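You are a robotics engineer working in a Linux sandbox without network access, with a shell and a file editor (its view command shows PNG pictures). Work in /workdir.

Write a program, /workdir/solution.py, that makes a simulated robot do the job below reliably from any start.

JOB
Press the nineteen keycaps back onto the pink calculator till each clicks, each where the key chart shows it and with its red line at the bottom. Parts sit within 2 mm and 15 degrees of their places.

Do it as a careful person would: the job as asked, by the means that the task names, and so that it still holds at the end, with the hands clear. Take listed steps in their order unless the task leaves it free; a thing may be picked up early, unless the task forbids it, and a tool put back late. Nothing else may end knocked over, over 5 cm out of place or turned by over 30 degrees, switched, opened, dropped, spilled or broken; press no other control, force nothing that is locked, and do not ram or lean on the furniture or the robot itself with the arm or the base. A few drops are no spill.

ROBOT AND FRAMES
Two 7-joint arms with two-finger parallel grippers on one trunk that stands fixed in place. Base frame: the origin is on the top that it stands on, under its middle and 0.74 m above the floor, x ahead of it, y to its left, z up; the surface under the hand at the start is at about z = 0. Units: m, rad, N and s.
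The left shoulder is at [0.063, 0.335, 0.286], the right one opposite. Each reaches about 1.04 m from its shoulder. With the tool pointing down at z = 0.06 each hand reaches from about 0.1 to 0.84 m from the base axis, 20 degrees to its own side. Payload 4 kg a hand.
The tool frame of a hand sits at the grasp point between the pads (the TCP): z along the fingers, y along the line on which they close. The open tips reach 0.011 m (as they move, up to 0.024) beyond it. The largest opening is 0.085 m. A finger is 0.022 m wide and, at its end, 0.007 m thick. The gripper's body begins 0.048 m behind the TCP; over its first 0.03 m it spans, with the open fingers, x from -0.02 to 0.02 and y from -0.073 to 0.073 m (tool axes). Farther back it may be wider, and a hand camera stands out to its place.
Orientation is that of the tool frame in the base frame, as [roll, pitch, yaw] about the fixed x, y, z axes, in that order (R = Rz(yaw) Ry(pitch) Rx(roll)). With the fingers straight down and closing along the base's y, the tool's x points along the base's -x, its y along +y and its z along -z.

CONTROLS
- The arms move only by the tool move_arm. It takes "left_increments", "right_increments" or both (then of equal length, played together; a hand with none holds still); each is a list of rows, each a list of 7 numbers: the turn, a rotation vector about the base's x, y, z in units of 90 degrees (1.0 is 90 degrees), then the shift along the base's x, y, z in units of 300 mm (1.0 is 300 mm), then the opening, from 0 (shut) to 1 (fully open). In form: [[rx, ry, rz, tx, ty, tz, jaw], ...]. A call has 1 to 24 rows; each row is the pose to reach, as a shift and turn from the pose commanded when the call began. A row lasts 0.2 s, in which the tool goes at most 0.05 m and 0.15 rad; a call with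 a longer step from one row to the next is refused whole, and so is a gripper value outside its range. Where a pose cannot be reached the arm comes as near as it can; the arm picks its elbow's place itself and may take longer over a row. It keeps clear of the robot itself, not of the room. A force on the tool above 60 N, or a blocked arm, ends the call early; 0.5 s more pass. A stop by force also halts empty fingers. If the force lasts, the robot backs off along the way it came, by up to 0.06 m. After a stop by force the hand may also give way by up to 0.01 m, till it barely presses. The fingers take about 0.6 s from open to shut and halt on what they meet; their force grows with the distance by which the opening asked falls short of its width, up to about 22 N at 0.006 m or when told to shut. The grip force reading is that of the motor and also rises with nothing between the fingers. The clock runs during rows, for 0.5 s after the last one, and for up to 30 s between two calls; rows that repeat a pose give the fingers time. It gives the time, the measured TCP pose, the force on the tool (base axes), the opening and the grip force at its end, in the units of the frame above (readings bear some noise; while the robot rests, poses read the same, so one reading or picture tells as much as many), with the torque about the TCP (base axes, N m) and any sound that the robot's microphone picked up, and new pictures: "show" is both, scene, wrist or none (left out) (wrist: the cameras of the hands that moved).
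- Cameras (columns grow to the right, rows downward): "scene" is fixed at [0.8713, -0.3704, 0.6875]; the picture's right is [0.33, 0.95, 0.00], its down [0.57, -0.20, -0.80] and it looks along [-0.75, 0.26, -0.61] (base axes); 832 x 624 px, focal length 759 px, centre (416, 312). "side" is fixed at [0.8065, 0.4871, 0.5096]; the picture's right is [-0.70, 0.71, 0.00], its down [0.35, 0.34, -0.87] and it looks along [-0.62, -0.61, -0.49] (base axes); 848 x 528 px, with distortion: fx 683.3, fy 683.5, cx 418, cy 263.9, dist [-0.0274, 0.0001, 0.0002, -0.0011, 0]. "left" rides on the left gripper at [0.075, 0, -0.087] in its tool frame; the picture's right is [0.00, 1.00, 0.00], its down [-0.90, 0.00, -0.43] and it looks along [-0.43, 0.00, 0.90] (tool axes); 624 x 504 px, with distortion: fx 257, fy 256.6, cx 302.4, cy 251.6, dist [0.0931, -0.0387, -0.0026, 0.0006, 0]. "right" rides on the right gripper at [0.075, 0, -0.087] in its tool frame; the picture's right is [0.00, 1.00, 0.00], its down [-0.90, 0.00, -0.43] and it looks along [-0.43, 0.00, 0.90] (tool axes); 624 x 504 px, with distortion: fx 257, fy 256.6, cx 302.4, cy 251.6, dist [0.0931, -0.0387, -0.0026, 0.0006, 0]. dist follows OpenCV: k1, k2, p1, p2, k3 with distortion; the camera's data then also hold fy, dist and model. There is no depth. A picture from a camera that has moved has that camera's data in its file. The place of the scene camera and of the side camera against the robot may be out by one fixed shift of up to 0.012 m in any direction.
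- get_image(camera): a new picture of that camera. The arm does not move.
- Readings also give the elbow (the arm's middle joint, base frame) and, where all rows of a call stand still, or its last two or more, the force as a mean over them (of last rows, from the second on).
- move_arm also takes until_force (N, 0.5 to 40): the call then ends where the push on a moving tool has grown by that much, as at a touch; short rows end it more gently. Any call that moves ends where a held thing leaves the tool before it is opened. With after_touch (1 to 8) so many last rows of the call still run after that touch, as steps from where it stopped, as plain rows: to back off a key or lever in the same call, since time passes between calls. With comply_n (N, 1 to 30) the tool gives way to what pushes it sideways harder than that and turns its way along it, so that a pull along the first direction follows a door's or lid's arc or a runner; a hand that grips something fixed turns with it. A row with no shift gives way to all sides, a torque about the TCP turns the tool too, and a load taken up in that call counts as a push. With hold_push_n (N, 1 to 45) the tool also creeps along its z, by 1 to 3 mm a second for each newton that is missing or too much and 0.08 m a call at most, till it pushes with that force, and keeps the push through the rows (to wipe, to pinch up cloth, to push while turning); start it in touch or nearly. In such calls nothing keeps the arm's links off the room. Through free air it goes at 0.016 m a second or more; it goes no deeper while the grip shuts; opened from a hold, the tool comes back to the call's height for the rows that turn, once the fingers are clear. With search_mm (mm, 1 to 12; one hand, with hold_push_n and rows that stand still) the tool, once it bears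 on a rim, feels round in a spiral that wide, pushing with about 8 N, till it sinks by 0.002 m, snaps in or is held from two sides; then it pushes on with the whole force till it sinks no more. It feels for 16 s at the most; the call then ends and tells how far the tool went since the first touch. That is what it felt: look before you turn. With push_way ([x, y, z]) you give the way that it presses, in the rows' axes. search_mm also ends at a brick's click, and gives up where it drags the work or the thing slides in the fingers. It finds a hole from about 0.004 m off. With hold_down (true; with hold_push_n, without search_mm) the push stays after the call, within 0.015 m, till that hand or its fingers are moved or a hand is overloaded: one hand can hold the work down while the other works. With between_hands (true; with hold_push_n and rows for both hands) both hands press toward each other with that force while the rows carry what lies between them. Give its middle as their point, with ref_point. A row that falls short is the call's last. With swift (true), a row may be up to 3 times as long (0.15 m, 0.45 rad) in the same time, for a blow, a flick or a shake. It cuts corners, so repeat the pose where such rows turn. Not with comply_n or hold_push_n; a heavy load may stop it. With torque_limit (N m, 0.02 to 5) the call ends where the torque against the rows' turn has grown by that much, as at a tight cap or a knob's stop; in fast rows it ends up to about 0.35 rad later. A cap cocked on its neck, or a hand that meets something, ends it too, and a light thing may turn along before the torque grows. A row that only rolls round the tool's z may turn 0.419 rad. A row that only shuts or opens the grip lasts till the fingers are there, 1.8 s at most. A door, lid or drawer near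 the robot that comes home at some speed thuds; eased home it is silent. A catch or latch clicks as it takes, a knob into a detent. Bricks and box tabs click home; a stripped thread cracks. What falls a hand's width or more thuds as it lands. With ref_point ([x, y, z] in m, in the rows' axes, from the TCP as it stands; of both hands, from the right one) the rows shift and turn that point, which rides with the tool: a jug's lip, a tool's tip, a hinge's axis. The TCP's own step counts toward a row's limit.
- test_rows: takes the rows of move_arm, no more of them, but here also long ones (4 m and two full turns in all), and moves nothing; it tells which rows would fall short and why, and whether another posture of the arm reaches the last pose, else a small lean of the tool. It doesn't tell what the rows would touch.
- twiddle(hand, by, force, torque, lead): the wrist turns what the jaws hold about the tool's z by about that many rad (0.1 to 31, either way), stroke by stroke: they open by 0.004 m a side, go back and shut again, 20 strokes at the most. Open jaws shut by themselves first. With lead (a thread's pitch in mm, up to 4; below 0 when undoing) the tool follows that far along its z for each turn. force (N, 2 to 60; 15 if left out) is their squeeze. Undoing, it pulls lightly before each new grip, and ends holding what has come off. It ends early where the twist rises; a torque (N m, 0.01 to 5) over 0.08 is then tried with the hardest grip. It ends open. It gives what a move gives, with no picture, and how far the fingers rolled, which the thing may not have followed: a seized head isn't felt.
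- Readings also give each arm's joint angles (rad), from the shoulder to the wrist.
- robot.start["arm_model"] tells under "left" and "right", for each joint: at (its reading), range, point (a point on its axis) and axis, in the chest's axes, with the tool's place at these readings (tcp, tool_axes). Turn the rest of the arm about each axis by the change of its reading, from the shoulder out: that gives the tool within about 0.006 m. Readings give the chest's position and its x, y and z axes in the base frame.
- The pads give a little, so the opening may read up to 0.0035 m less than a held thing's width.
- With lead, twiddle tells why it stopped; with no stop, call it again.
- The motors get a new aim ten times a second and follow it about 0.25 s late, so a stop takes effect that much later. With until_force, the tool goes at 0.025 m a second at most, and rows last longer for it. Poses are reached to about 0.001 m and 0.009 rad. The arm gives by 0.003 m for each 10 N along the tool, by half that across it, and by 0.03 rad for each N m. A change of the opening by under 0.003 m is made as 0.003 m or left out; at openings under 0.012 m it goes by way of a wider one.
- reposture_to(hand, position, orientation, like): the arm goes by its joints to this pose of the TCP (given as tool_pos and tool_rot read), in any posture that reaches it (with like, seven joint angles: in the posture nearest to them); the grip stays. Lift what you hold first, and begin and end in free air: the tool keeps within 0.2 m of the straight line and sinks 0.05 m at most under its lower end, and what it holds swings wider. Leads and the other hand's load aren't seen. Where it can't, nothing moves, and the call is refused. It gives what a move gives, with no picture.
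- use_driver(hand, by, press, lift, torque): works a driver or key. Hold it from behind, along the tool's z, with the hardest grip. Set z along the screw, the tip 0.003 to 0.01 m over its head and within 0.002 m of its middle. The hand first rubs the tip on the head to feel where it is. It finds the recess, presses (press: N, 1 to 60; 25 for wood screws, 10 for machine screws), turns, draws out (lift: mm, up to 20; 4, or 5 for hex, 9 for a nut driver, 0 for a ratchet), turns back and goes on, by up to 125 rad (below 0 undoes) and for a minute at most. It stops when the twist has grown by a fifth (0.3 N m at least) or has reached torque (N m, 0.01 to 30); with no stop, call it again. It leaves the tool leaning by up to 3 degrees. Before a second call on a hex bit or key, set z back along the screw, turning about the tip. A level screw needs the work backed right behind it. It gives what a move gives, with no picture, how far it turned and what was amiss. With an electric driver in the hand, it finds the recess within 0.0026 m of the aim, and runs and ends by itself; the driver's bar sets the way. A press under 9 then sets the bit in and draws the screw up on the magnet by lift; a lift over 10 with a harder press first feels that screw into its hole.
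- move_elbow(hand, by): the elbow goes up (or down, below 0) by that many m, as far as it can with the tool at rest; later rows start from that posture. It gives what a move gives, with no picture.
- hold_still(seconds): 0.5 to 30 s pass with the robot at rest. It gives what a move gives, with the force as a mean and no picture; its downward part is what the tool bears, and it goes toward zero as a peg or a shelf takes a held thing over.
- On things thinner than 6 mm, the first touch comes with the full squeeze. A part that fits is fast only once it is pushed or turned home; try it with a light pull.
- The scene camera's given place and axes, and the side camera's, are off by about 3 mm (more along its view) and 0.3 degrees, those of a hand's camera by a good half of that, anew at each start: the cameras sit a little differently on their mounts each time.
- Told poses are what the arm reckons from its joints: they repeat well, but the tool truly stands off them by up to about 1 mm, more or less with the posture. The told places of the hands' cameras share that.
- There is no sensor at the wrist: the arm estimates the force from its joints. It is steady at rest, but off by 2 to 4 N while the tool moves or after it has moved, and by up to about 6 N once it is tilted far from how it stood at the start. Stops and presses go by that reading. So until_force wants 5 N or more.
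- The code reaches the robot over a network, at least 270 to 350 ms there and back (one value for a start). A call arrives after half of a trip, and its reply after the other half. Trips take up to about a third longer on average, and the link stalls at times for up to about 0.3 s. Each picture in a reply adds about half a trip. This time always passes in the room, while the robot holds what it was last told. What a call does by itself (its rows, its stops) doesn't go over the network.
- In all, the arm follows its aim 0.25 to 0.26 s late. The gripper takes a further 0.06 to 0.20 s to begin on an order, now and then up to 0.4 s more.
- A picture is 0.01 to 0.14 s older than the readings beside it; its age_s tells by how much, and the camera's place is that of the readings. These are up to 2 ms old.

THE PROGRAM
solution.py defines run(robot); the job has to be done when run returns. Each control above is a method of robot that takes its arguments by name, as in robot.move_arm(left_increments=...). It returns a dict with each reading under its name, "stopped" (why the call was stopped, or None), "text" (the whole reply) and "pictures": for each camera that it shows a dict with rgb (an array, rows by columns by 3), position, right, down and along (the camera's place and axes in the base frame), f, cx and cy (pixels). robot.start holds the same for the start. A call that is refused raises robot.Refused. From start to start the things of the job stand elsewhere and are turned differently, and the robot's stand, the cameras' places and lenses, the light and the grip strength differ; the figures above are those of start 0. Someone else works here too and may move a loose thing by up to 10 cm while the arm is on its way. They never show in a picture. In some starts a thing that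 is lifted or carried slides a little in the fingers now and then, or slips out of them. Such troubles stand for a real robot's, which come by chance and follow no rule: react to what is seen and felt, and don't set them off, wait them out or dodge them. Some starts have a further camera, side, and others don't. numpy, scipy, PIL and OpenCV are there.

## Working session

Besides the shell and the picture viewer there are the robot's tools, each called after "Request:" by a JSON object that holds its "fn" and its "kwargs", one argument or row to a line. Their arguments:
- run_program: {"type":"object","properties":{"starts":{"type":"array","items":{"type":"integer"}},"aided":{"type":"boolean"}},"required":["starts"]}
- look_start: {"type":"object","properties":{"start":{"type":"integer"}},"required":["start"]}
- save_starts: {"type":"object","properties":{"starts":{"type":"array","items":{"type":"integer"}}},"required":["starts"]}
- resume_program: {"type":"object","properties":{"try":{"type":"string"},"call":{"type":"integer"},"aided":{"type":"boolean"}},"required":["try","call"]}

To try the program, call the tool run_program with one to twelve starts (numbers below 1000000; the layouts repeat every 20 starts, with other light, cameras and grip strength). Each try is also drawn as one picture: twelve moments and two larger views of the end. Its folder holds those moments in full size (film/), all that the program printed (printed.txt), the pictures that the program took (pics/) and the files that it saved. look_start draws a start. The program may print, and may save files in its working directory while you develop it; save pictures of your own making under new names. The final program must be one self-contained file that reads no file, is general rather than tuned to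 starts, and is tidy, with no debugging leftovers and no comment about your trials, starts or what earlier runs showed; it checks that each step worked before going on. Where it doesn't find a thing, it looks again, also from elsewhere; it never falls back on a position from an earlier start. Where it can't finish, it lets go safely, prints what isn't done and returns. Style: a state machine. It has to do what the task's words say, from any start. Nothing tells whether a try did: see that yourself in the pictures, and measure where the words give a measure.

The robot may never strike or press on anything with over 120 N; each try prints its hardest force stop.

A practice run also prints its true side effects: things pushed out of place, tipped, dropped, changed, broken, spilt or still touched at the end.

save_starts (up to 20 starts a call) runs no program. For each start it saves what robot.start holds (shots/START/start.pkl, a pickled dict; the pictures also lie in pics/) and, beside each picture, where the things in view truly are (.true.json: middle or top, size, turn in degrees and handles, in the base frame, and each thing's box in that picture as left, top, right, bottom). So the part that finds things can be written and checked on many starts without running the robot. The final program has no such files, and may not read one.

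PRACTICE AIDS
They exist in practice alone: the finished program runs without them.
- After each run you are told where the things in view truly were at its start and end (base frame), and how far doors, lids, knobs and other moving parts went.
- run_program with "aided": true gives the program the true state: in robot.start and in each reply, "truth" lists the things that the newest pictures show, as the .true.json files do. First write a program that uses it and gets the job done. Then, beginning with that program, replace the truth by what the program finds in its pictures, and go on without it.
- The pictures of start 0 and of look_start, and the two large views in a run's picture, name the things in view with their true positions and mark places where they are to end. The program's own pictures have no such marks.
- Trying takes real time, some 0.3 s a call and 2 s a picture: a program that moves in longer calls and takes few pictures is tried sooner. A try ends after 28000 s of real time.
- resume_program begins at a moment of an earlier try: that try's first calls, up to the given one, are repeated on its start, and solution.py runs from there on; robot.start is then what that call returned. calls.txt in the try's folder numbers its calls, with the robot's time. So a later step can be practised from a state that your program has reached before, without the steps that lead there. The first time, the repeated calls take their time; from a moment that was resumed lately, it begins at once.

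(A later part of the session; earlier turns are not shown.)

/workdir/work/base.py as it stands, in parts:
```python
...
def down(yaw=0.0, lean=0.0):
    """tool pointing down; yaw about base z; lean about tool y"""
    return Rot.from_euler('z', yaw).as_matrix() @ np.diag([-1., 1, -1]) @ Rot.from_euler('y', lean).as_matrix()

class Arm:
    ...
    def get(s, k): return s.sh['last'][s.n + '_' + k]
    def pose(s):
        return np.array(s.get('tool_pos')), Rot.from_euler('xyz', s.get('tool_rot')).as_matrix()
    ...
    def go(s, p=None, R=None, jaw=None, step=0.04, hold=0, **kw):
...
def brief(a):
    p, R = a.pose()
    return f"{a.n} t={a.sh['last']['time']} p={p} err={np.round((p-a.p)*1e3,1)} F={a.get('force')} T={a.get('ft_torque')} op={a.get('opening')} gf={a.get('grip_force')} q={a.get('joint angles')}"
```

View /workdir/work/a.png

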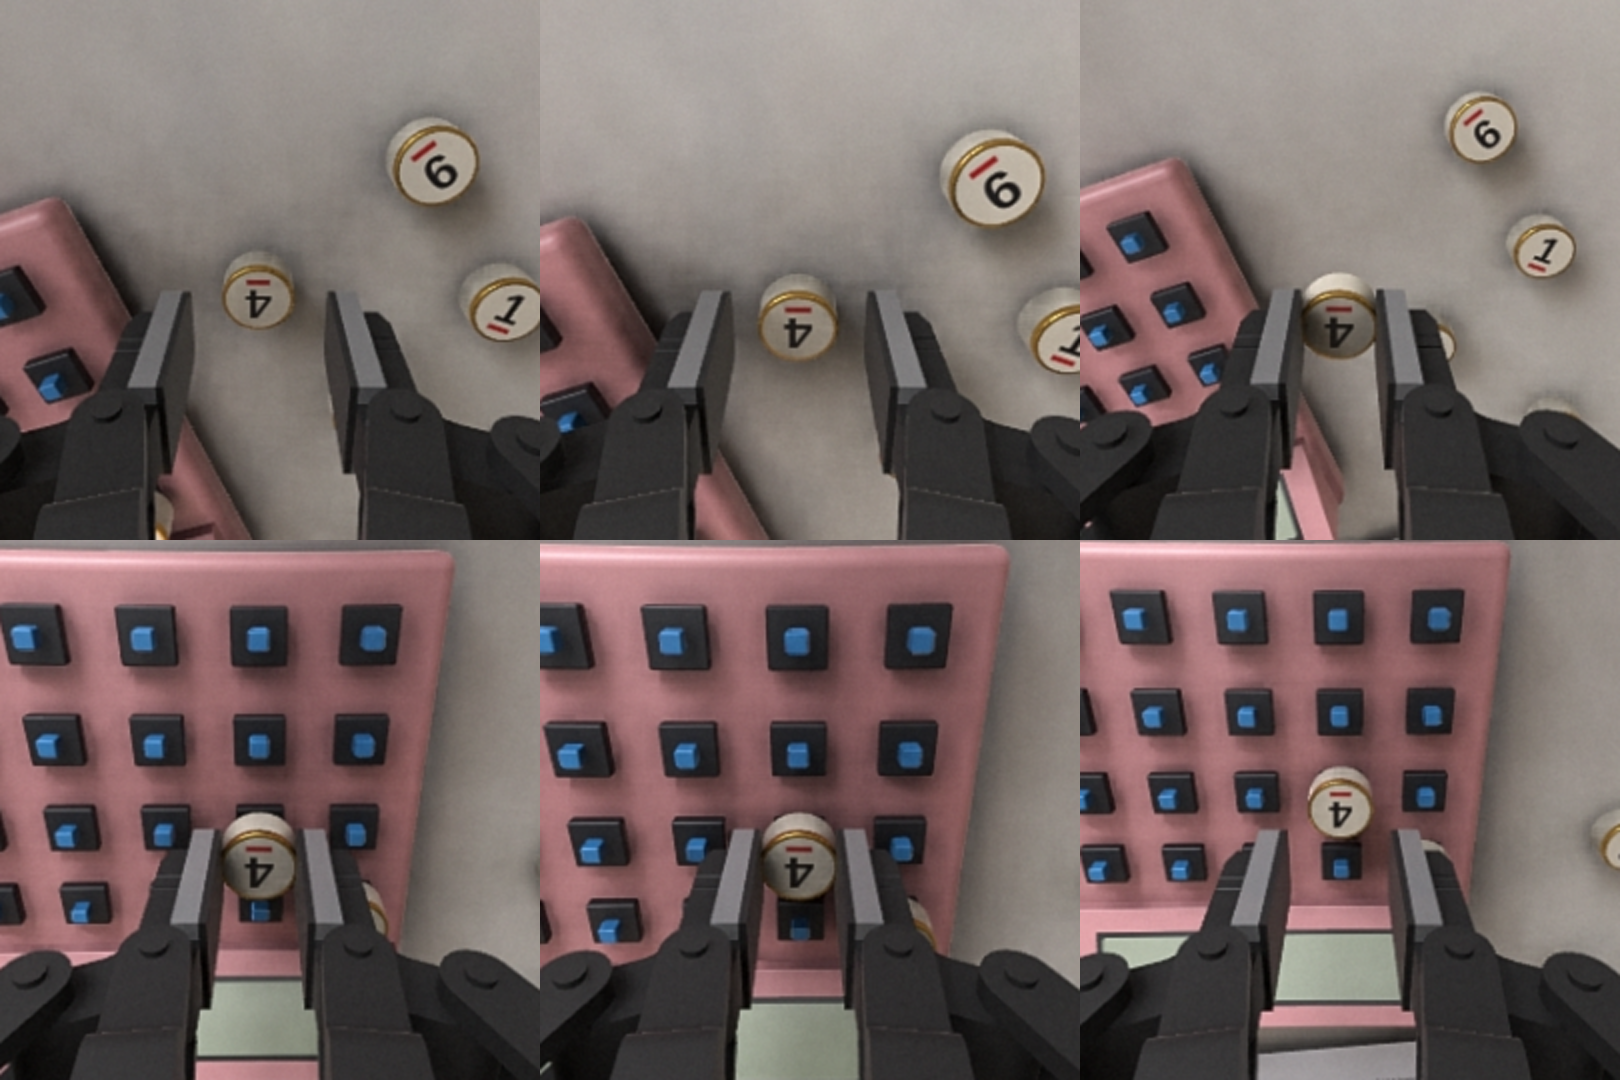

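```bash
cd /workdir
cat > work/t2.py <<'E'
import json,glob,numpy as np,pickle
allc={}
for s in range(20):
    T={}
    for f in glob.glob(f'shots/{s}/pics/*.true.json'):
        for t in json.load(open(f))['things']: T[(t['name'],tuple(t['centre']))]=t
    caps=np.array([t['centre'][:2]+[t['yaw']] for t in T.values() if t['name']=='keycap'])
    oth=[(t['name'],t['centre'],t['size'],t['yaw']) for t in T.values() if t['name'] not in('keycap','desk calculator')]
    cal=[t for t in T.values() if t['name']=='desk calculator'][0]
    dl=np.linalg.norm(caps[:,:2]-[0.06,0.33],axis=1);dr=np.linalg.norm(caps[:,:2]-[0.06,-0.33],axis=1)
    D=np.linalg.norm(caps[:,None,:2]-caps[:,:2],axis=2)+np.eye(len(caps))
    rel=(caps[:,2]-cal['yaw']+180)%360-180
    print(s,len(caps),'x',caps[:,0].min(),caps[:,0].max(),'y',caps[:,1].min(),caps[:,1].max(),'dl',np.sort(dl)[:2].round(3),'dr',np.sort(dr)[:2].round(3),'gap',D.min().round(3),'rel',np.sort(rel)[[0,1,-2,-1]],oth)
    allc[s]=(caps,cal)
pickle.dump(allc,open('work/truth.pkl','wb'))
E
python3 work/t2.py
```

```text
0 15 x 0.213 0.349 y -0.25 0.305 dl [0.167 0.212] dr [0.174 0.215] gap 0.038 rel [-83. -52.  62. 139.] []
1 15 x 0.155 0.316 y -0.216 0.345 dl [0.137 0.139] dr [0.155 0.195] gap 0.046 rel [-168.  -97.  143.  178.] []
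2 15 x 0.157 0.314 y -0.219 0.375 dl [0.107 0.123] dr [0.166 0.203] gap 0.037 rel [-179.  -39.   34.   95.] []
3 15 x 0.172 0.306 y -0.195 0.405 dl [0.149 0.153] dr [0.202 0.238] gap 0.046 rel [-155.  -95.   70.   78.] []
4 15 x 0.16 0.329 y -0.221 0.357 dl [0.122 0.142] dr [0.164 0.193] gap 0.041 rel [-66. -50. 116. 154.] []
5 15 x 0.213 0.348 y -0.405 0.184 dl [0.221 0.274] dr [0.159 0.173] gap 0.042 rel [-170.  -84.   95.   98.] []
6 15 x 0.208 0.379 y -0.263 0.305 dl [0.191 0.231] dr [0.166 0.213] gap 0.04 rel [-179. -133.   20.  126.] []
7 15 x 0.158 0.319 y -0.219 0.356 dl [0.15  0.151] dr [0.155 0.199] gap 0.045 rel [-168. -143.   54.   87.] []
8 15 x 0.155 0.275 y -0.281 0.29 dl [0.127 0.182] dr [0.123 0.181] gap 0.04 rel [-169. -109.   36.   85.] []
9 15 x 0.155 0.325 y -0.212 0.325 dl [0.122 0.169] dr [0.168 0.214] gap 0.044 rel [-30. -20. 103. 151.] []
10 15 x 0.155 0.323 y -0.215 0.319 dl [0.117 0.172] dr [0.2   0.228] gap 0.043 rel [-155.  -94.   29.   36.] []
11 15 x 0.158 0.32 y -0.221 0.367 dl [0.12  0.168] dr [0.17  0.188] gap 0.04 rel [-136. -117.   23.   62.] []
12 15 x 0.208 0.388 y -0.284 0.279 dl [0.216 0.234] dr [0.206 0.238] gap 0.038 rel [-179.  -40.  154.  165.] []
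13 15 x 0.215 0.361 y -0.209 0.309 dl [0.156 0.182] dr [0.236 0.258] gap 0.044 rel [-176. -155.  113.  171.] []
14 15 x 0.158 0.325 y -0.233 0.342 dl [0.136 0.17 ] dr [0.14  0.218] gap 0.041 rel [-135.  -79.   38.   63.] []
15 15 x 0.206 0.374 y -0.291 0.348 dl [0.195 0.197] dr [0.204 0.25 ] gap 0.043 rel [-53. -52.  62. 167.] []
16 15 x 0.21 0.384 y -0.286 0.254 dl [0.198 0.208] dr [0.217 0.24 ] gap 0.041 rel [-147. -106.  159.  164.] []
17 15 x 0.165 0.303 y -0.216 0.417 dl [0.111 0.17 ] dr [0.159 0.211] gap 0.043 rel [-154.  -96.  155.  163.] []
18 15 x 0.207 0.375 y -0.214 0.364 dl [0.168 0.209] dr [0.192 0.238] gap 0.039 rel [-159.  -98.   31.  121.] []
19 15 x 0.158 0.301 y -0.194 0.338 dl [0.11  0.152] dr [0.179 0.217] gap 0.042 rel [-115.  -68.  112.  122.] []
```

```bash
cd /workdir; cat work/base.py > solution.py; cat >> solution.py <<'E'
def test(robot, A, way):
    rows=[]
    for p,R in way:
        rows.append([float(x) for x in list(Rot.from_matrix(R@A.R.T).as_rotvec()/(np.pi/2))+list((np.array(p)-A.p)/0.3)+[0.35]])
    return robot.test_rows(**{A.n+'_increments':rows})
def run(robot):
    sh = {'last': robot.start, 'log': []}
    L = Arm(robot, 'left', sh); Rr = Arm(robot, 'right', sh)
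    L.go([0.40,0.60,0.40],jaw=0.35); print(brief(L))
    Rr.go([0.35,-0.2,0.3],jaw=0.35); Rr.go([0.25,0.0,0.12],down(1.57),show='scene'); print(brief(Rr))
    r=test(robot,Rr,[([0.157,0.375,0.10],down(1.57)),([0.157,0.375,0.03],down(1.57))]); print({k:v for k,v in r.items() if k!='pictures'})
    seen=set()
    for p in [(0.157,0.375),(0.16,0.28),(0.165,0.30),(0.2,0.33),(0.17,0.42),(0.16,0.2),(0.16,0.1),(0.38,0.35)]:
        for yaw in [-1,0,0.8,1.57,2.4,3.14,4.0,4.6]:
            r=test(robot,Rr,[([0.28,p[1],0.10],down(yaw)),([*p,0.10],down(yaw)),([*p,0.03],down(yaw))])
            print(p,yaw,r['text'][:260].replace('\n',' | '))
    for yaw in [1.57,3.14]:
        Rr.go([0.28,0.375,0.10],down(yaw)); print(brief(Rr))
        r=Rr.go([0.157,0.375,0.10],down(yaw)); print(brief(Rr))
        r=Rr.go([0.157,0.375,0.04],down(yaw),show='both'); print(brief(Rr)); print(r['text'][-500:])
        Rr.p,Rr.R=Rr.pose()
        Rr.go([0.28,0.375,0.10])
E
```

```text
(no output)
```

Request:
{"fn": "run_program", "kwargs": {
  "starts": [2]
}}

```text
start 2: the program ran to its end; ended at 51 s after 76 calls; force stops 0; side effects: none; picture: runs/004_start2/film.png
truly, at the start (base frame, m): desk calculator middle [0.196, 0.021, 0.018], turned -92.0 degrees; keycap middle [0.163, -0.092, 0.006], turned -106.0 degrees; keycap middle [0.231, 0.128, 0.006], turned -121.0 degrees; keycap middle [0.176, 0.19, 0.006], turned -83.0 degrees; keycap middle [0.287, -0.088, 0.006], turned -89.0 degrees; keycap middle [0.157, 0.255, 0.006], turned -131.0 degrees; keycap middle [0.168, 0.147, 0.006], turned -90.0 degrees; keycap middle [0.157, 0.375, 0.006], turned -65.0 degrees; keycap middle [0.162, -0.154, 0.006], turned 89.0 degrees; keycap middle [0.287, 0.16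, 0.006], turned -72.0 degrees; keycap middle [0.272, 0.209, 0.006], turned 3.0 degrees; keycap middle [0.213, 0.189, 0.006], turned -87.0 degrees; keycap middle [0.173, -0.208, 0.006], turned -58.0 degrees; keycap middle [0.314, 0.321, 0.006], turned -93.0 degrees; keycap middle [0.295, -0.219, 0.006], turned -113.0 degrees; keycap middle [0.228, -0.091, 0.006], turned -107.0 degrees
truly, at the end (base frame, m): desk calculator middle [0.196, 0.021, 0.018], turned -92.0 degrees; keycap middle [0.163, -0.092, 0.006], turned -106.0 degrees; keycap middle [0.231, 0.128, 0.006], turned -121.0 degrees; keycap middle [0.176, 0.19, 0.006], turned -83.0 degrees; keycap middle [0.287, -0.088, 0.006], turned -89.0 degrees; keycap middle [0.157, 0.255, 0.006], turned -131.0 degrees; keycap middle [0.168, 0.147, 0.006], turned -90.0 degrees; keycap middle [0.157, 0.375, 0.006], turned -65.0 degrees; keycap middle [0.162, -0.154, 0.006], turned 89.0 degrees; keycap middle [0.287, 0.16, 0.006], turned -72.0 degrees; keycap middle [0.272, 0.209, 0.006], turned 3.0 degrees; keycap middle [0.213, 0.189, 0.006], turned -87.0 degrees; keycap middle [0.173, -0.208, 0.006], turned -58.0 degrees; keycap middle [0.314, 0.321, 0.006], turned -93.0 degrees; keycap middle [0.295, -0.219, 0.006], turned -113.0 degrees; keycap middle [0.228, -0.091, 0.006], turned -107.0 degrees
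t 4 at its end (1 is at the shoulder); short by 0.061 m and 0.0 rad; no clear posture reaches the last pose from here; it does with the tool turned by [0.262, 0.017, 0.0] rad about the base axes)
(0.38, 0.35) 4.6 right hand would fall short: row 2, 3 (row 2: joint 4 at its end (1 is at the shoulder); short by 0.061 m and 0.0 rad; no clear posture reaches the last pose from here; it does with the tool turned by [0.262, -0.035, 0.0] rad about the base axes)
right t=34.4 p=[0.2791 0.3632 0.1003] err=[ -0.9 -11.8   0.3] F=[0.7, 1.8, 0.1] T=[-0.15, 0.04, 0.03] op=0.0296 gf=0.1 q=[1.288, 1.377, 1.059, 0.042, -1.054, 1.737, -2.822]
right t=36.4 p=[0.1829 0.3635 0.1003] err=[ 25.9 -11.5   0.3] F=[1.3, 0.3, 0.0] T=[0.24, 0.05, 0.03] op=0.0296 gf=0.1 q=[1.599, 1.265, 1.054, 0.525, -0.979, 1.588, -2.721]
right t=37.5 p=[0.1824 0.3629 0.0405] err=[ 25.4 -12.1   0.5] F=[1.8, -0.2, 0.5] T=[0.13, 0.17, -0.04] op=0.0296 gf=0.0 q=[1.63, 1.333, 1.065, 0.611, -1.025, 1.489, -2.676]
ft_elbow: [0.1161, 0.627, 0.5791]
right_tool_pos: [0.1824, 0.3629, 0.0405]
right_tool_rot: [3.141, 0.007, -1.573]
right_force: [1.8, -0.2, 0.5]
right_ft_torque: [0.13, 0.17, -0.04]
right_opening: 0.0296
right_grip_force: 0.0
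right_joint angles: [1.63, 1.333, 1.065, 0.611, -1.025, 1.489, -2.676]
right_elbow: [0.044, 0.0801, 0.38]
right joints allow a turn about the tool's z of: [0.349, -3.84]
chest position: [-0.0001, -0.0001, 0.286]
chest axes: [[1.0, 0.0, 0.0], [0.0, 1.0, 0.0], [0.0, 0.0, 1.0]]
right t=44.0 p=[0.2631 0.3703 0.0892] err=[-16.9  -4.7 -10.8] F=[1.4, 1.5, -0.3] T=[-0.09, 0.18, 0.08] op=0.0296 gf=0.1 q=[1.311, 1.396, 1.353, 0.028, -1.354, 1.731, -1.279]
right t=45.7 p=[0.1671 0.3719 0.0895] err=[ 10.1  -3.1 -10.5] F=[1.3, -0.2, 0.3] T=[0.14, 0.33, -0.07] op=0.0296 gf=0.1 q=[1.625, 1.347, 1.349, 0.466, -1.281, 1.672, -1.168]
right t=48.1 p=[0.1675 0.3724 0.0299] err=[ 10.5  -2.6 -10.1] F=[2.1, 1.6, -0.2] T=[-0.06, 0.24, -0.16] op=0.0296 gf=0.0 q=[1.59, 1.328, 0.85, 0.536, -0.834, 1.449, -1.19]
left_elbow: [0.1162, 0.6259, 0.58]
right_tool_pos: [0.1675, 0.3724, 0.0299]
right_tool_rot: [-3.136, 0.009, 0.002]
right_force: [2.1, 1.6, -0.2]
right_ft_torque: [-0.06, 0.24, -0.16]
right_opening: 0.0296
right_grip_force: 0.0
right_joint angles: [1.59, 1.328, 0.85, 0.536, -0.834, 1.449, -1.19]
right_elbow: [0.0601, 0.08, 0.3821]
right joints allow a turn about the tool's z of: [0.0, -1.222]
chest position: [-0.0001, -0.0001, 0.286]
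chest axes: [[1.0, 0.0, 0.0], [0.0, 1.0, 0.0], [0.0, 0.0, 1.0]]
```

```bash
cd /workdir; d=$(ls -d runs/* | tail -1); cat $d/printed.txt | cut -c1-330 | head -70; ls $d/pics/*.png
```

```text
left t=6.2 p=[0.4002 0.5988 0.401 ] err=[ 0.2 -1.2  1. ] F=[-0.2, 0.1, -1.2] T=[-0.1, 0.02, 0.02] op=0.03 gf=0.0 q=[-1.342, 0.813, -1.789, 1.19, 0.89, 1.984, 3.063]
right t=12.2 p=[ 2.494e-01 -1.000e-04  1.201e-01] err=[-0.6 -0.1  0.1] F=[1.1, -0.2, -0.1] T=[0.09, 0.09, 0.07] op=0.0296 gf=0.2 q=[1.735, 0.59, 0.995, 2.025, -0.651, 0.883, -1.948]
{'stopped': None, 'text': "right hand would fall short: row 1, 2 (row 1: the arm would meet the robot's body; short by 0.085 m and 0.0 rad; no clear posture reaches the last pose from here; it does with the tool turned by [0.367, 0.367, 0.0] rad about the base axes)", 'right hand would fall short': "row 1, 2 (row 1: the arm woul
(0.157, 0.375) -1 right hand would fall short: row 1, 2, 3 (row 1: the arm would meet the robot's body; short by 0.21 m and 1.449 rad; no clear posture reaches the last pose from here)
(0.157, 0.375) 0 right hand would fall short: row 1, 2, 3 (row 1: joint 7 at its end (1 is at the shoulder); short by 0.143 m and 0.593 rad; no clear posture reaches the last pose from here)
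(0.157, 0.375) 0.8 right hand would fall short: row 1, 2, 3 (row 1: joint 7 at its end (1 is at the shoulder); short by 0.059 m and 0.122 rad; no clear posture reaches the last pose from here; it does with the tool turned by [0.367, 0.384, 0.0] rad about the base axes)
(0.157, 0.375) 1.57 right hand would fall short: row 1, 2, 3 (row 1: joint 4 at its end (1 is at the shoulder); short by 0.013 m and 0.0 rad; no clear posture reaches the last pose from here; it does with the tool turned by [0.367, 0.367, 0.0] rad about the base axes)
(0.157, 0.375) 2.4 right hand would fall short: row 1, 2, 3 (row 1: joint 4 at its end (1 is at the shoulder); short by 0.013 m and 0.035 rad; no clear posture reaches the last pose from here; it does with the tool turned by [0.349, 0.384, 0.0] rad about the base axes)
(0.157, 0.375) 3.14 right hand would fall short: row 1, 2, 3 (row 1: joint 4 at its end (1 is at the shoulder); short by 0.013 m and 0.052 rad; no clear posture reaches the last pose from here; it does with the tool turned by [0.192, 0.192, 0.0] rad about the base axes)
(0.157, 0.375) 4.0 right hand would fall short: row 1, 2, 3 (row 1: joint 4 at its end (1 is at the shoulder); short by 0.013 m and 0.07 rad; no clear posture reaches the last pose from here; it does with the tool turned by [0.175, 0.192, 0.0] rad about the base axes)
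(0.157, 0.375) 4.6 right hand would fall short: row 1, 2, 3 (row 1: joint 4 at its end (1 is at the shoulder); short by 0.013 m and 0.087 rad; no clear posture reaches the last pose from here)
(0.16, 0.28) -1 right hand would fall short: row 1, 2, 3 (row 1: the arm would meet the robot's body; short by 0.157 m and 1.431 rad; no clear posture reaches the last pose from here; it does with the tool turned by [0.052, 0.262, 0.0] rad about the base axes)
(0.16, 0.28) 0 right hand would fall short: row 1, 2, 3 (row 1: joint 7 at its end (1 is at the shoulder); short by 0.086 m and 0.489 rad; no clear posture reaches the last pose from here; it does with the tool turned by [0.192, 0.192, 0.0] rad about the base axes)
(0.16, 0.28) 0.8 right hand would fall short: row 2, 3 (row 2: the arm would meet the robot's body; short by 0.055 m and 0.0 rad; no clear posture reaches the last pose from here; it does with the tool turned by [0.0, 0.262, 0.0] rad about the base axes)
(0.16, 0.28) 1.57 right hand would fall short: row 2, 3 (row 2: the arm would meet the robot's body; short by 0.006 m and 0.0 rad; no clear posture reaches the last pose from here; it does with the tool turned by [0.0, 0.262, 0.0] rad about the base axes)
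(0.16, 0.28) 2.4 right hand would fall short: row 3 (row 3: the arm would meet the robot's body; short by 0.042 m and 0.0 rad; no clear posture reaches the last pose from here; it does with the tool turned by [-0.017, 0.262, 0.0] rad about the base axes)
(0.16, 0.28) 3.14 every row is in reach
(0.16, 0.28) 4.0 right hand would fall short: row 2, 3 (row 2: the arm would meet the robot's body; short by 0.014 m and 0.0 rad; no clear posture reaches the last pose from here; it does with the tool turned by [0.175, 0.192, 0.0] rad about the base axes)
(0.16, 0.28) 4.6 right hand would fall short: row 2, 3 (row 2: the arm would meet the robot's body; short by 0.011 m and 0.0 rad; no clear posture reaches the last pose from here; it does with the tool turned by [0.035, 0.262, 0.0] rad about the base axes)
(0.165, 0.3) -1 right hand would fall short: row 1, 2, 3 (row 1: the arm would meet the robot's body; short by 0.169 m and 1.449 rad; no clear posture reaches the last pose from here; it does with the tool turned by [0.052, 0.262, 0.0] rad about the base axes)
(0.165, 0.3) 0 right hand would fall short: row 1, 2, 3 (row 1: joint 7 at its end (1 is at the shoulder); short by 0.096 m and 0.506 rad; no clear posture reaches the last pose from here; it does with the tool turned by [0.0, 0.524, 0.0] rad about the base axes)
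(0.165, 0.3) 0.8 right hand would fall short: row 1, 2, 3 (row 1: joint 7 at its end (1 is at the shoulder); short by 0.007 m and 0.017 rad; no clear posture reaches the last pose from here; it does with the tool turned by [0.0, 0.262, 0.0] rad about the base axes)
(0.165, 0.3) 1.57 right hand would fall short: row 2, 3 (row 2: the arm would meet the robot's body; short by 0.016 m and 0.0 rad; no clear posture reaches the last pose from here; it does with the tool turned by [0.0, 0.262, 0.0] rad about the base axes)
(0.165, 0.3) 2.4 right hand would fall short: row 2, 3 (row 2: the arm would meet the robot's body; short by 0.004 m and 0.0 rad; no clear posture reaches the last pose from here; it does with the tool turned by [-0.017, 0.262, 0.0] rad about the base axes)
(0.165, 0.3) 3.14 right hand would fall short: row 2, 3 (row 2: the arm would meet the robot's body; short by 0.006 m and 0.0 rad; no clear posture reaches the last pose from here; it does with the tool turned by [0.262, 0.0, 0.0] rad about the base axes)
(0.165, 0.3) 4.0 right hand would fall short: row 2, 3 (row 2: the arm would meet the robot's body; short by 0.012 m and 0.0 rad; no clear posture reaches the last pose from here; it does with the tool turned by [0.175, 0.192, 0.0] rad about the base axes)
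(0.165, 0.3) 4.6 right hand would fall short: row 2, 3 (row 2: the arm would meet the robot's body; short by 0.017 m and 0.0 rad; no clear posture reaches the last pose from here; it does with the tool turned by [0.035, 0.262, 0.0] rad about the base axes)
(0.2, 0.33) -1 right hand would fall short: row 1, 2, 3 (row 1: the arm would meet the robot's body; short by 0.187 m and 1.449 rad; another posture of the arm reaches the last pose)
(0.2, 0.33) 0 right hand would fall short: row 1, 2, 3 (row 1: joint 7 at its end (1 is at the shoulder); short by 0.114 m and 0.541 rad; no clear posture reaches the last pose from here; it does with the tool turned by [0.192, 0.192, 0.0] rad about the base axes)
(0.2, 0.33) 0.8 right hand would fall short: row 1, 2, 3 (row 1: joint 7 at its end (1 is at the shoulder); short by 0.028 m and 0.07 rad; another posture of the arm reaches the last pose)
(0.2, 0.33) 1.57 every row is in reach
(0.2, 0.33) 2.4 every row is in reach
(0.2, 0.33) 3.14 every row is in reach
(0.2, 0.33) 4.0 every row is in reach
(0.2, 0.33) 4.6 every row is in reach
(0.17, 0.42) -1 right hand would fall short: row 1, 2, 3 (row 1: the arm would meet the robot's body; short by 0.241 m and 1.466 rad; no clear posture reaches the last pose from here; it does with the tool turned by [0.436, 0.279, 0.0] rad about the base axes)
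(0.17, 0.42) 0 right hand would fall short: row 1, 2, 3 (row 1: joint 7 at its end (1 is at the shoulder); short by 0.173 m and 0.646 rad; no clear posture reaches the last pose from here; it does with the tool turned by [0.367, 0.367, 0.0] rad about the base axes)
(0.17, 0.42) 0.8 right hand would fall short: row 1, 2, 3 (row 1: joint 7 at its end (1 is at the shoulder); short by 0.094 m and 0.175 rad; no clear posture reaches the last pose from here; it does with the tool turned by [0.367, 0.384, 0.0] rad about the base axes)
(0.17, 0.42) 1.57 right hand would fall short: row 1, 2, 3 (row 1: joint 4 at its end (1 is at the shoulder); short by 0.058 m and 0.0 rad; no clear posture reaches the last pose from here; it does with the tool turned by [0.367, 0.367, 0.0] rad about the base axes)
(0.17, 0.42) 2.4 right hand would fall short: row 1, 2, 3 (row 1: joint 4 at its end (1 is at the shoulder); short by 0.058 m and 0.105 rad; no clear posture reaches the last pose from here; it does with the tool turned by [0.349, 0.384, 0.0] rad about the base axes)
(0.17, 0.42) 3.14 right hand would fall short: row 1, 2, 3 (row 1: joint 4 at its end (1 is at the shoulder); short by 0.058 m and 0.209 rad; no clear posture reaches the last pose from here; it does with the tool turned by [0.367, 0.367, 0.0] rad about the base axes)
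(0.17, 0.42) 4.0 right hand would fall short: row 1, 2, 3 (row 1: joint 4 at its end (1 is at the shoulder); short by 0.058 m and 0.314 rad; no clear posture reaches the last pose from here; it does with the tool turned by [0.262, 0.017, 0.0] rad about the base axes)
(0.17, 0.42) 4.6 right hand would fall short: row 1, 2, 3 (row 1: joint 4 at its end (1 is at the shoulder); short by 0.056 m and 0.401 rad; no clear posture reaches the last pose from here; it does with the tool turned by [0.401, 0.332, 0.0] rad about the base axes)
(0.16, 0.2) -1 right hand would fall short: row 1, 2, 3 (row 1: the arm would meet the robot's body; short by 0.108 m and 1.361 rad; another posture of the arm reaches the last pose)
(0.16, 0.2) 0 right hand would fall short: row 1, 2, 3 (row 1: the arm would meet the robot's body; short by 0.048 m and 0.367 rad; another posture of the arm reaches the last pose)
(0.16, 0.2) 0.8 right hand would fall short: row 2, 3 (row 2: the arm would meet the robot's body; short by 0.04 m and 0.0 rad; another posture of the arm reaches the last pose)
(0.16, 0.2) 1.57 every row is in reach
(0.16, 0.2) 2.4 every row is in reach
(0.16, 0.2) 3.14 every row is in reach
(0.16, 0.2) 4.0 every row is in reach
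(0.16, 0.2) 4.6 every row is in reach
(0.16, 0.1) -1 right hand would fall short: row 1, 2, 3 (row 1: the arm would meet the robot's body; short by 0.052 m and 1.239 rad; another posture of the arm reaches the last pose)
(0.16, 0.1) 0 right hand would fall short: row 1, 2, 3 (row 1: the arm would meet the robot's body; short by 0.017 m and 0.244 rad; another posture of the arm reaches the last pose)
(0.16, 0.1) 0.8 every row is in reach
(0.16, 0.1) 1.57 every row is in reach
(0.16, 0.1) 2.4 every row is in reach
(0.16, 0.1) 3.14 every row is in reach
(0.16, 0.1) 4.0 every row is in reach
(0.16, 0.1) 4.6 every row is in reach
(0.38, 0.35) -1 right hand would fall short: row 1, 2, 3 (row 1: the arm would meet the robot's body; short by 0.194 m and 1.431 rad; no clear posture reaches the last pose from here; it does with the tool turned by [0.262, -0.052, 0.0] rad about the base axes)
(0.38, 0.35) 0 right hand would fall short: row 1, 2, 3 (row 1: joint 7 at its end (1 is at the shoulder); short by 0.125 m and 0.576 rad; no clear posture reaches the last pose from here; it does with the tool turned by [0.262, 0.0, 0.0] rad about the base axes)
(0.38, 0.35) 0.8 right hand would fall short: row 1, 2, 3 (row 1: joint 7 at its end (1 is at the shoulder); short by 0.041 m and 0.087 rad; no clear posture reaches the last pose from here; it does with the tool turned by [0.262, 0.0, 0.0] rad about the base axes)
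(0.38, 0.35) 1.57 right hand would fall short: row 2, 3 (row 2: joint 4 at its end (1 is at the shoulder); short by 0.061 m and 0.0 rad; no clear posture reaches the last pose from here; it does with the tool turned by [0.262, 0.0, 0.0] rad about the base axes)
(0.38, 0.35) 2.4 right hand would fall short: row 2, 3 (row 2: joint 4 at its end (1 is at the shoulder); short by 0.063 m and 0.0 rad; no clear posture reaches the last pose from here; it does with the tool turned by [0.192, -0.175, 0.0] rad about the base axes)
(0.38, 0.35) 3.14 right hand would fall short: row 2, 3 (row 2: joint 4 at its end (1 is at the shoulder); short by 0.061 m and 0.0 rad; no clear posture reaches the last pose from here; it does with the tool turned by [0.262, 0.0, 0.0] rad about the base axes)
(0.38, 0.35) 4.0 right hand would fall short: row 2, 3 (row 2: joint 4 at its end (1 is at the shoulder); short by 0.061 m and 0.0 rad; no clear posture reaches the last pose from here; it does with the tool turned by [0.262, 0.017, 0.0] rad about the base axes)
(0.38, 0.35) 4.6 right hand would fall short: row 2, 3 (row 2: joint 4 at its end (1 is at the shoulder); short by 0.061 m and 0.0 rad; no clear posture reaches the last pose from here; it does with the tool turned by [0.262, -0.035, 0.0] rad about the base axes)
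right t=34.4 p=[0.2791 0.3632 0.1003] err=[ -0.9 -11.8   0.3] F=[0.7, 1.8, 0.1] T=[-0.15, 0.04, 0.03] op=0.0296 gf=0.1 q=[1.288, 1.377, 1.059, 0.042, -1.054, 1.737, -2.822]
right t=36.4 p=[0.1829 0.3635 0.1003] err=[ 25.9 -11.5   0.3] F=[1.3, 0.3, 0.0] T=[0.24, 0.05, 0.03] op=0.0296 gf=0.1 q=[1.599, 1.265, 1.054, 0.525, -0.979, 1.588, -2.721]
right t=37.5 p=[0.1824 0.3629 0.0405] err=[ 25.4 -12.1   0.5] F=[1.8, -0.2, 0.5] T=[0.13, 0.17, -0.04] op=0.0296 gf=0.0 q=[1.63, 1.333, 1.065, 0.611, -1.025, 1.489, -2.676]
runs/004_start2/pics/000_left.png
runs/004_start2/pics/000_right.png
runs/004_start2/pics/000_scene.png
runs/004_start2/pics/000_side.png
runs/004_start2/pics/004_scene.png
runs/004_start2/pics/076_right.png
runs/004_start2/pics/076_scene.png
runs/004_start2/pics/081_right.png
runs/004_start2/pics/081_scene.png
```

```bash
cd /workdir
cat work/base.py > solution.py; cat >> solution.py <<'E'
def extra(r):
    known=('time','left_','right_','chest','left j','right j')
    return [l for l in r['text'].split('\n') if not l.startswith(known)]
def run(robot):
    sh = {'last': robot.start, 'log': []}
    L = Arm(robot, 'left', sh); Rr = Arm(robot, 'right', sh)
    J=lambda w:w/0.085
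    def Z(A): return round(A.pose()[0][2]*1e3,1)
    def table(A,x,y,yaw):
        A.go([x,y,0.08],down(yaw),J(0.028)); A.go([x,y,0.03]); A.go([x,y,0.022],step=0.003,hold=1); print(A.n,'table',x,y,yaw,Z(A),A.get('force'),A.get('tool_rot')); A.go([x,y,0.08])
    for x,y,yaw in [(0.17,0.06,0),(0.17,0.06,1.5),(0.17,0.06,3.0),(0.33,0.18,1.5),(0.33,0.18,0),(0.36,0.29,0),(0.18,-0.16,0),(0.18,-0.16,1.5)]: table(L,x,y,yaw)
    L.go([0.2292,0.0866,0.08],down(0),J(0.03))
    L.go([0.2292,0.0866,0.045],down(np.radians(-25)))
    L.go([0.2292,0.0866,0.0315],hold=2); L.go(jaw=0,hold=2); print('grip',Z(L),L.pose()[0]); z0=L.pose()[0][2]
    L.go([0.2292,0.0866,0.08])
    a=np.radians(-5.29);u=np.array([np.cos(a),np.sin(a),0]);v=np.array([-np.sin(a),np.cos(a),0])
    t=np.array([0.23176,-0.0271,z0+0.020])+u*0.027*0.5+v*0.027*1
    L.go(t+[0,0,0.03],down(a))
    for dx,dy,da in [(0,0,0),(4,0,0),(0.7,0,0),(1.4,0,0),(2.1,0,0),(2.8,0,0),(-0.7,0,0),(-1.4,0,0),(-2.1,0,0),(-2.8,0,0),(0,1,0),(0,1.5,0),(0,2,0),(0,-1,0),(0,-1.5,0),(0,-2,0),(0,0,5),(0,0,10),(0,0,15),(0,0,25),(0,0,-10),(0,0,-20),(0,0,45),(0,0,0)]:
        q=t+u*dx*1e-3+v*dy*1e-3
        L.go(q+[0,0,0.012],down(a+np.radians(da)),hold=1); d=L.pose()[0]-t
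        o=f'{dx,dy,da} at {d@u*1e3:.1f},{d@v*1e3:.1f}:'
        for h in (0.004,0.002):
            r=L.go(q+[0,0,h],step=0.003,hold=1); d=L.pose()[0]-t
            o+=f'  | {d@u*1e3:.1f},{d@v*1e3:.1f},z {d[2]*1e3:.1f} F {L.get("force")} {extra(r)}'
        print(o)
        L.go(q+[0,0,0.012])
    L.go(t+[0,0,0.03],hold=1,show='wrist')
    L.go(t+[0,0,0.004],step=0.004,hold=1)
    r=L.go(jaw=J(0.026),hold=1,show='wrist');print(extra(r))
    L.go(t+[0,0,0.012]);L.go(jaw=0,hold=2)
    for z in [0.058,0.056,0.055,0.054,0.053,0.052,0.051,0.050]:
        r=L.go([t[0],t[1],z],hold=1);print(z,Z(L),L.get('force'),extra(r))
    L.go(t+[0,0,0.03],jaw=0.4,hold=1,show='wrist')
    L.go([0.35,0.3,0.3])
    Rr.go([0.3,-0.15,0.25])
    for x,y,yaw in [(0.17,0.06,1.0),(0.17,0.06,3.0),(0.33,0.18,1.5),(0.28,0.28,2.0),(0.30,-0.19,1.5),(0.30,-0.19,0)]: table(Rr,x,y,yaw)
    pickle.dump(sh['log'], open('log.pkl', 'wb'))
E
```

```text
(no output)
```

Request:
{"fn": "run_program", "kwargs": {
  "starts": [0]
}}

```text
start 0: the program ran to its end; ended at 264 s after 174 calls; force stops 0; side effects: none; picture: runs/005_start0/film.png
truly, at the start (base frame, m): desk calculator middle [0.254, -0.029, 0.018], turned -95.0 degrees; keycap middle [0.237, -0.142, 0.006], turned -101.0 degrees; keycap middle [0.282, 0.098, 0.006], turned -113.0 degrees; keycap middle [0.213, 0.142, 0.006], turned -74.0 degrees; keycap middle [0.34, -0.147, 0.006], turned -93.0 degrees; keycap middle [0.236, 0.212, 0.006], turned -41.0 degrees; keycap middle [0.229, 0.087, 0.006], turned -115.0 degrees; keycap middle [0.225, 0.305, 0.006], turned -147.0 degrees; keycap middle [0.23, -0.199, 0.006], turned -55.0 degrees; keycap middle [0.349, 0.084, 0.006], turned -178.0 degrees; keycap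 middle [0.343, 0.13, 0.006], turned -84.0 degrees; keycap middle [0.261, 0.148, 0.006], turned 44.0 degrees; keycap middle [0.215, -0.25, 0.006], turned -87.0 degrees; keycap middle [0.31, 0.234, 0.006], turned -81.0 degrees; keycap middle [0.346, -0.241, 0.006], turned -33.0 degrees; keycap middle [0.302, -0.145, 0.006], turned -103.0 degrees
truly, at the end (base frame, m): desk calculator middle [0.244, 0.01, 0.018], turned -99.0 degrees; keycap middle [0.237, -0.142, 0.006], turned -101.0 degrees; keycap middle [0.282, 0.098, 0.006], turned -113.0 degrees; keycap middle [0.213, 0.142, 0.006], turned -74.0 degrees; keycap middle [0.34, -0.147, 0.006], turned -93.0 degrees; keycap middle [0.236, 0.212, 0.006], turned -41.0 degrees; keycap middle [0.232, 0.098, 0.006], turned -103.0 degrees; keycap middle [0.225, 0.305, 0.006], turned -147.0 degrees; keycap middle [0.23, -0.199, 0.006], turned -55.0 degrees; keycap middle [0.349, 0.084, 0.006], turned -178.0 degrees; keycap middle [0.343, 0.13, 0.006], turned -84.0 degrees; keycap middle [0.261, 0.148, 0.006], turned 44.0 degrees; keycap middle [0.215, -0.25, 0.006], turned -87.0 degrees; keycap middle [0.31, 0.234, 0.006], turned -81.0 degrees; keycap middle [0.368, -0.315, 0.006], turned -31.0 degrees; keycap middle [0.302, -0.145, 0.006], turned -103.0 degrees
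,0.0:  | -2.0,-0.2,z 4.0 F [-2.0, -0.1, -1.4] []  | -2.1,-0.0,z 2.1 F [0.2, -0.6, -1.5] []
(-2.8, 0, 0) at -2.2,-0.1:  | -2.5,-0.5,z 4.3 F [-0.7, -1.0, -0.9] []  | -3.1,-0.2,z 2.1 F [0.1, 0.7, -0.4] []
(0, 1, 0) at 0.4,1.0:  | -0.2,0.9,z 4.1 F [0.2, -0.1, -0.7] []  | -0.1,0.9,z 2.0 F [-0.8, -2.3, -0.7] []
(0, 1.5, 0) at -0.5,1.0:  | 0.1,1.1,z 4.0 F [-0.7, 0.4, -0.5] []  | 0.2,1.1,z 2.0 F [0.0, -1.7, -0.9] []
(0, 2, 0) at -0.2,1.2:  | -0.6,1.7,z 3.9 F [0.0, -1.0, -0.5] []  | -0.8,1.8,z 2.0 F [-2.2, -1.7, -1.6] []
(0, -1, 0) at 0.2,-1.5:  | -0.3,-1.3,z 3.7 F [-0.6, 0.5, -1.3] []  | -0.4,-1.5,z 2.5 F [-0.2, -0.1, -0.5] []
(0, -1.5, 0) at -0.4,-1.3:  | -0.2,-1.6,z 4.2 F [0.0, -0.6, 1.4] []  | -0.3,-1.4,z 2.3 F [-1.1, 0.0, 0.0] []
(0, -2, 0) at 0.6,-2.2:  | -0.1,-2.5,z 4.0 F [-0.3, -0.3, -1.1] []  | -0.3,-2.4,z 2.1 F [-1.6, -2.1, 0.8] []
(0, 0, 5) at 0.2,-0.0:  | -0.0,0.2,z 3.6 F [-0.2, -0.6, 0.1] []  | -0.1,-0.0,z 2.6 F [-0.9, 0.6, 0.5] []
(0, 0, 10) at -0.2,0.1:  | 0.1,-0.1,z 4.5 F [-1.1, -0.9, -0.8] []  | 0.1,-0.1,z 2.5 F [-0.1, -1.3, -0.2] []
(0, 0, 15) at -0.1,0.2:  | 0.2,0.2,z 4.2 F [-1.2, 0.2, -0.8] []  | 0.2,0.2,z 2.1 F [0.0, -0.4, -0.4] []
(0, 0, 25) at 0.4,-0.1:  | -0.1,-0.3,z 3.6 F [-0.8, -1.6, 0.3] []  | 0.2,-0.3,z 1.5 F [-1.8, -0.8, 0.2] []
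(0, 0, -10) at -0.2,-0.5:  | 0.5,-0.6,z 4.0 F [-1.0, -0.4, -1.2] []  | -0.7,-0.1,z 1.7 F [-1.2, -0.3, -0.5] []
(0, 0, -20) at -0.2,-0.3:  | 0.2,0.2,z 4.2 F [-0.7, -0.7, -1.7] []  | 0.1,0.1,z 2.4 F [-0.2, -1.0, 0.1] []
(0, 0, 45) at -0.1,-0.0:  | 0.2,-0.4,z 4.0 F [0.0, -0.8, -1.7] []  | 0.2,-0.4,z 1.9 F [-0.1, -2.1, -1.7] []
(0, 0, 0) at -0.6,-0.1:  | 0.0,-0.4,z 3.6 F [-2.7, 0.2, -0.2] []  | 0.3,-0.7,z 1.8 F [-1.4, -2.4, -0.4] []
[]
0.058 57.5 [-0.8, -0.6, -0.8] []
0.056 55.6 [0.7, 0.7, -0.7] []
0.055 54.7 [-1.3, -1.2, 0.5] []
0.054 53.6 [-0.9, -0.6, -1.1] []
0.053 52.7 [-0.4, -0.9, -0.2] []
0.052 51.7 [-0.7, -2.0, -1.2] []
0.051 50.5 [-0.3, -1.4, -0.8] []
0.05 49.4 [-1.6, -1.1, -0.6] []
right table 0.17 0.06 1.0 24.1 [0.7, -1.8, 7.6] [-3.138, 0.002, -2.147]
right table 0.17 0.06 3.0 39.5 [-5.1, -5.8, 39.5] [-3.141, -0.003, -0.143]
STOPPED stopped in row 2 (right hand): the held thing left the tool; the commanded pose is now the measured one
right table 0.33 0.18 1.5 23.7 [-1.7, -1.3, 4.0] [3.14, 0.003, -1.642]
right table 0.28 0.28 2.0 71.0 [0.4, 0.1, 0.5] [-3.141, 0.001, -1.543]
right table 0.3 -0.19 1.5 71.1 [0.6, -0.5, 0.8] [3.14, 0.0, -2.047]
right table 0.3 -0.19 0 72.1 [1.2, -0.4, 5.4] [3.14, 0.003, 2.74]
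```

```bash
cd /workdir; d=$(ls -d runs/* | tail -1); cat $d/printed.txt | cut -c1-330 | head -32; ls $d/pics/*.png
```

```text
left table 0.17 0.06 0 23.8 [-1.4, -2.6, 6.6] [-3.141, 0.003, 3.138]
left table 0.17 0.06 1.5 23.9 [2.2, -2.4, 5.2] [-3.14, -0.005, -1.64]
left table 0.17 0.06 3.0 34.2 [-4.6, 1.6, 34.0] [3.129, -0.007, -0.143]
STOPPED stopped in row 2 (left hand): the held thing left the tool; the commanded pose is now the measured one
left table 0.33 0.18 1.5 23.7 [-1.4, -1.6, 3.5] [-3.141, 0.0, -1.644]
left table 0.33 0.18 0 23.7 [0.3, 0.4, 3.6] [-3.141, 0.002, -3.14]
left table 0.36 0.29 0 23.6 [-0.1, 0.4, 6.7] [3.14, 0.002, -3.138]
left table 0.18 -0.16 0 23.7 [-1.5, -0.3, 3.9] [3.142, 0.0, -3.138]
left table 0.18 -0.16 1.5 23.9 [0.9, 0.6, 3.5] [-3.14, -0.002, -1.641]
grip 39.4 [0.2317 0.0873 0.0394]
(0, 0, 0) at -0.4,0.3:  | 0.2,-0.3,z 4.3 F [0.2, -1.4, 0.7] []  | 0.4,-0.2,z 1.9 F [-0.2, -0.2, 0.7] []
(4, 0, 0) at 3.7,-0.2:  | 4.4,-0.3,z 3.9 F [-0.2, -0.8, -1.9] []  | 4.2,-0.5,z 2.0 F [0.2, -0.9, -1.4] []
(0.7, 0, 0) at 0.7,-0.7:  | 0.4,0.1,z 4.3 F [0.8, -2.1, -0.3] []  | 0.5,-0.2,z 1.8 F [-1.3, 0.3, -2.7] []
(1.4, 0, 0) at 1.0,-0.2:  | 1.3,-0.4,z 4.3 F [-0.4, -1.4, -1.1] []  | 1.3,-0.4,z 2.4 F [-0.8, -1.0, -2.0] []
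(2.1, 0, 0) at 2.0,-0.5:  | 2.2,-0.7,z 4.2 F [-0.2, -0.9, 0.3] []  | 2.1,-0.7,z 2.3 F [-0.4, -0.5, 0.7] []
(2.8, 0, 0) at 2.9,-0.9:  | 2.5,-0.0,z 4.1 F [-0.4, -0.4, 0.3] []  | 2.5,-0.1,z 2.3 F [-1.0, -1.1, -0.8] []
(-0.7, 0, 0) at -0.4,-0.3:  | -0.9,-0.3,z 3.5 F [-0.5, -1.9, 0.2] []  | -1.0,-0.4,z 1.8 F [-0.2, -0.4, -0.6] []
(-1.4, 0, 0) at -1.1,-0.4:  | -0.9,-0.5,z 4.3 F [0.0, -0.2, -3.4] []  | -1.4,-0.5,z 2.1 F [-1.0, 1.8, -0.8] []
(-2.1, 0, 0) at -1.7,0.0:  | -2.0,-0.2,z 4.0 F [-2.0, -0.1, -1.4] []  | -2.1,-0.0,z 2.1 F [0.2, -0.6, -1.5] []
(-2.8, 0, 0) at -2.2,-0.1:  | -2.5,-0.5,z 4.3 F [-0.7, -1.0, -0.9] []  | -3.1,-0.2,z 2.1 F [0.1, 0.7, -0.4] []
(0, 1, 0) at 0.4,1.0:  | -0.2,0.9,z 4.1 F [0.2, -0.1, -0.7] []  | -0.1,0.9,z 2.0 F [-0.8, -2.3, -0.7] []
(0, 1.5, 0) at -0.5,1.0:  | 0.1,1.1,z 4.0 F [-0.7, 0.4, -0.5] []  | 0.2,1.1,z 2.0 F [0.0, -1.7, -0.9] []
(0, 2, 0) at -0.2,1.2:  | -0.6,1.7,z 3.9 F [0.0, -1.0, -0.5] []  | -0.8,1.8,z 2.0 F [-2.2, -1.7, -1.6] []
(0, -1, 0) at 0.2,-1.5:  | -0.3,-1.3,z 3.7 F [-0.6, 0.5, -1.3] []  | -0.4,-1.5,z 2.5 F [-0.2, -0.1, -0.5] []
(0, -1.5, 0) at -0.4,-1.3:  | -0.2,-1.6,z 4.2 F [0.0, -0.6, 1.4] []  | -0.3,-1.4,z 2.3 F [-1.1, 0.0, 0.0] []
(0, -2, 0) at 0.6,-2.2:  | -0.1,-2.5,z 4.0 F [-0.3, -0.3, -1.1] []  | -0.3,-2.4,z 2.1 F [-1.6, -2.1, 0.8] []
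(0, 0, 5) at 0.2,-0.0:  | -0.0,0.2,z 3.6 F [-0.2, -0.6, 0.1] []  | -0.1,-0.0,z 2.6 F [-0.9, 0.6, 0.5] []
(0, 0, 10) at -0.2,0.1:  | 0.1,-0.1,z 4.5 F [-1.1, -0.9, -0.8] []  | 0.1,-0.1,z 2.5 F [-0.1, -1.3, -0.2] []
(0, 0, 15) at -0.1,0.2:  | 0.2,0.2,z 4.2 F [-1.2, 0.2, -0.8] []  | 0.2,0.2,z 2.1 F [0.0, -0.4, -0.4] []
(0, 0, 25) at 0.4,-0.1:  | -0.1,-0.3,z 3.6 F [-0.8, -1.6, 0.3] []  | 0.2,-0.3,z 1.5 F [-1.8, -0.8, 0.2] []
(0, 0, -10) at -0.2,-0.5:  | 0.5,-0.6,z 4.0 F [-1.0, -0.4, -1.2] []  | -0.7,-0.1,z 1.7 F [-1.2, -0.3, -0.5] []
(0, 0, -20) at -0.2,-0.3:  | 0.2,0.2,z 4.2 F [-0.7, -0.7, -1.7] []  | 0.1,0.1,z 2.4 F [-0.2, -1.0, 0.1] []
runs/005_start0/pics/000_left.png
runs/005_start0/pics/000_right.png
runs/005_start0/pics/000_scene.png
runs/005_start0/pics/000_side.png
runs/005_start0/pics/163_left.png
runs/005_start0/pics/165_left.png
runs/005_start0/pics/177_left.png
```

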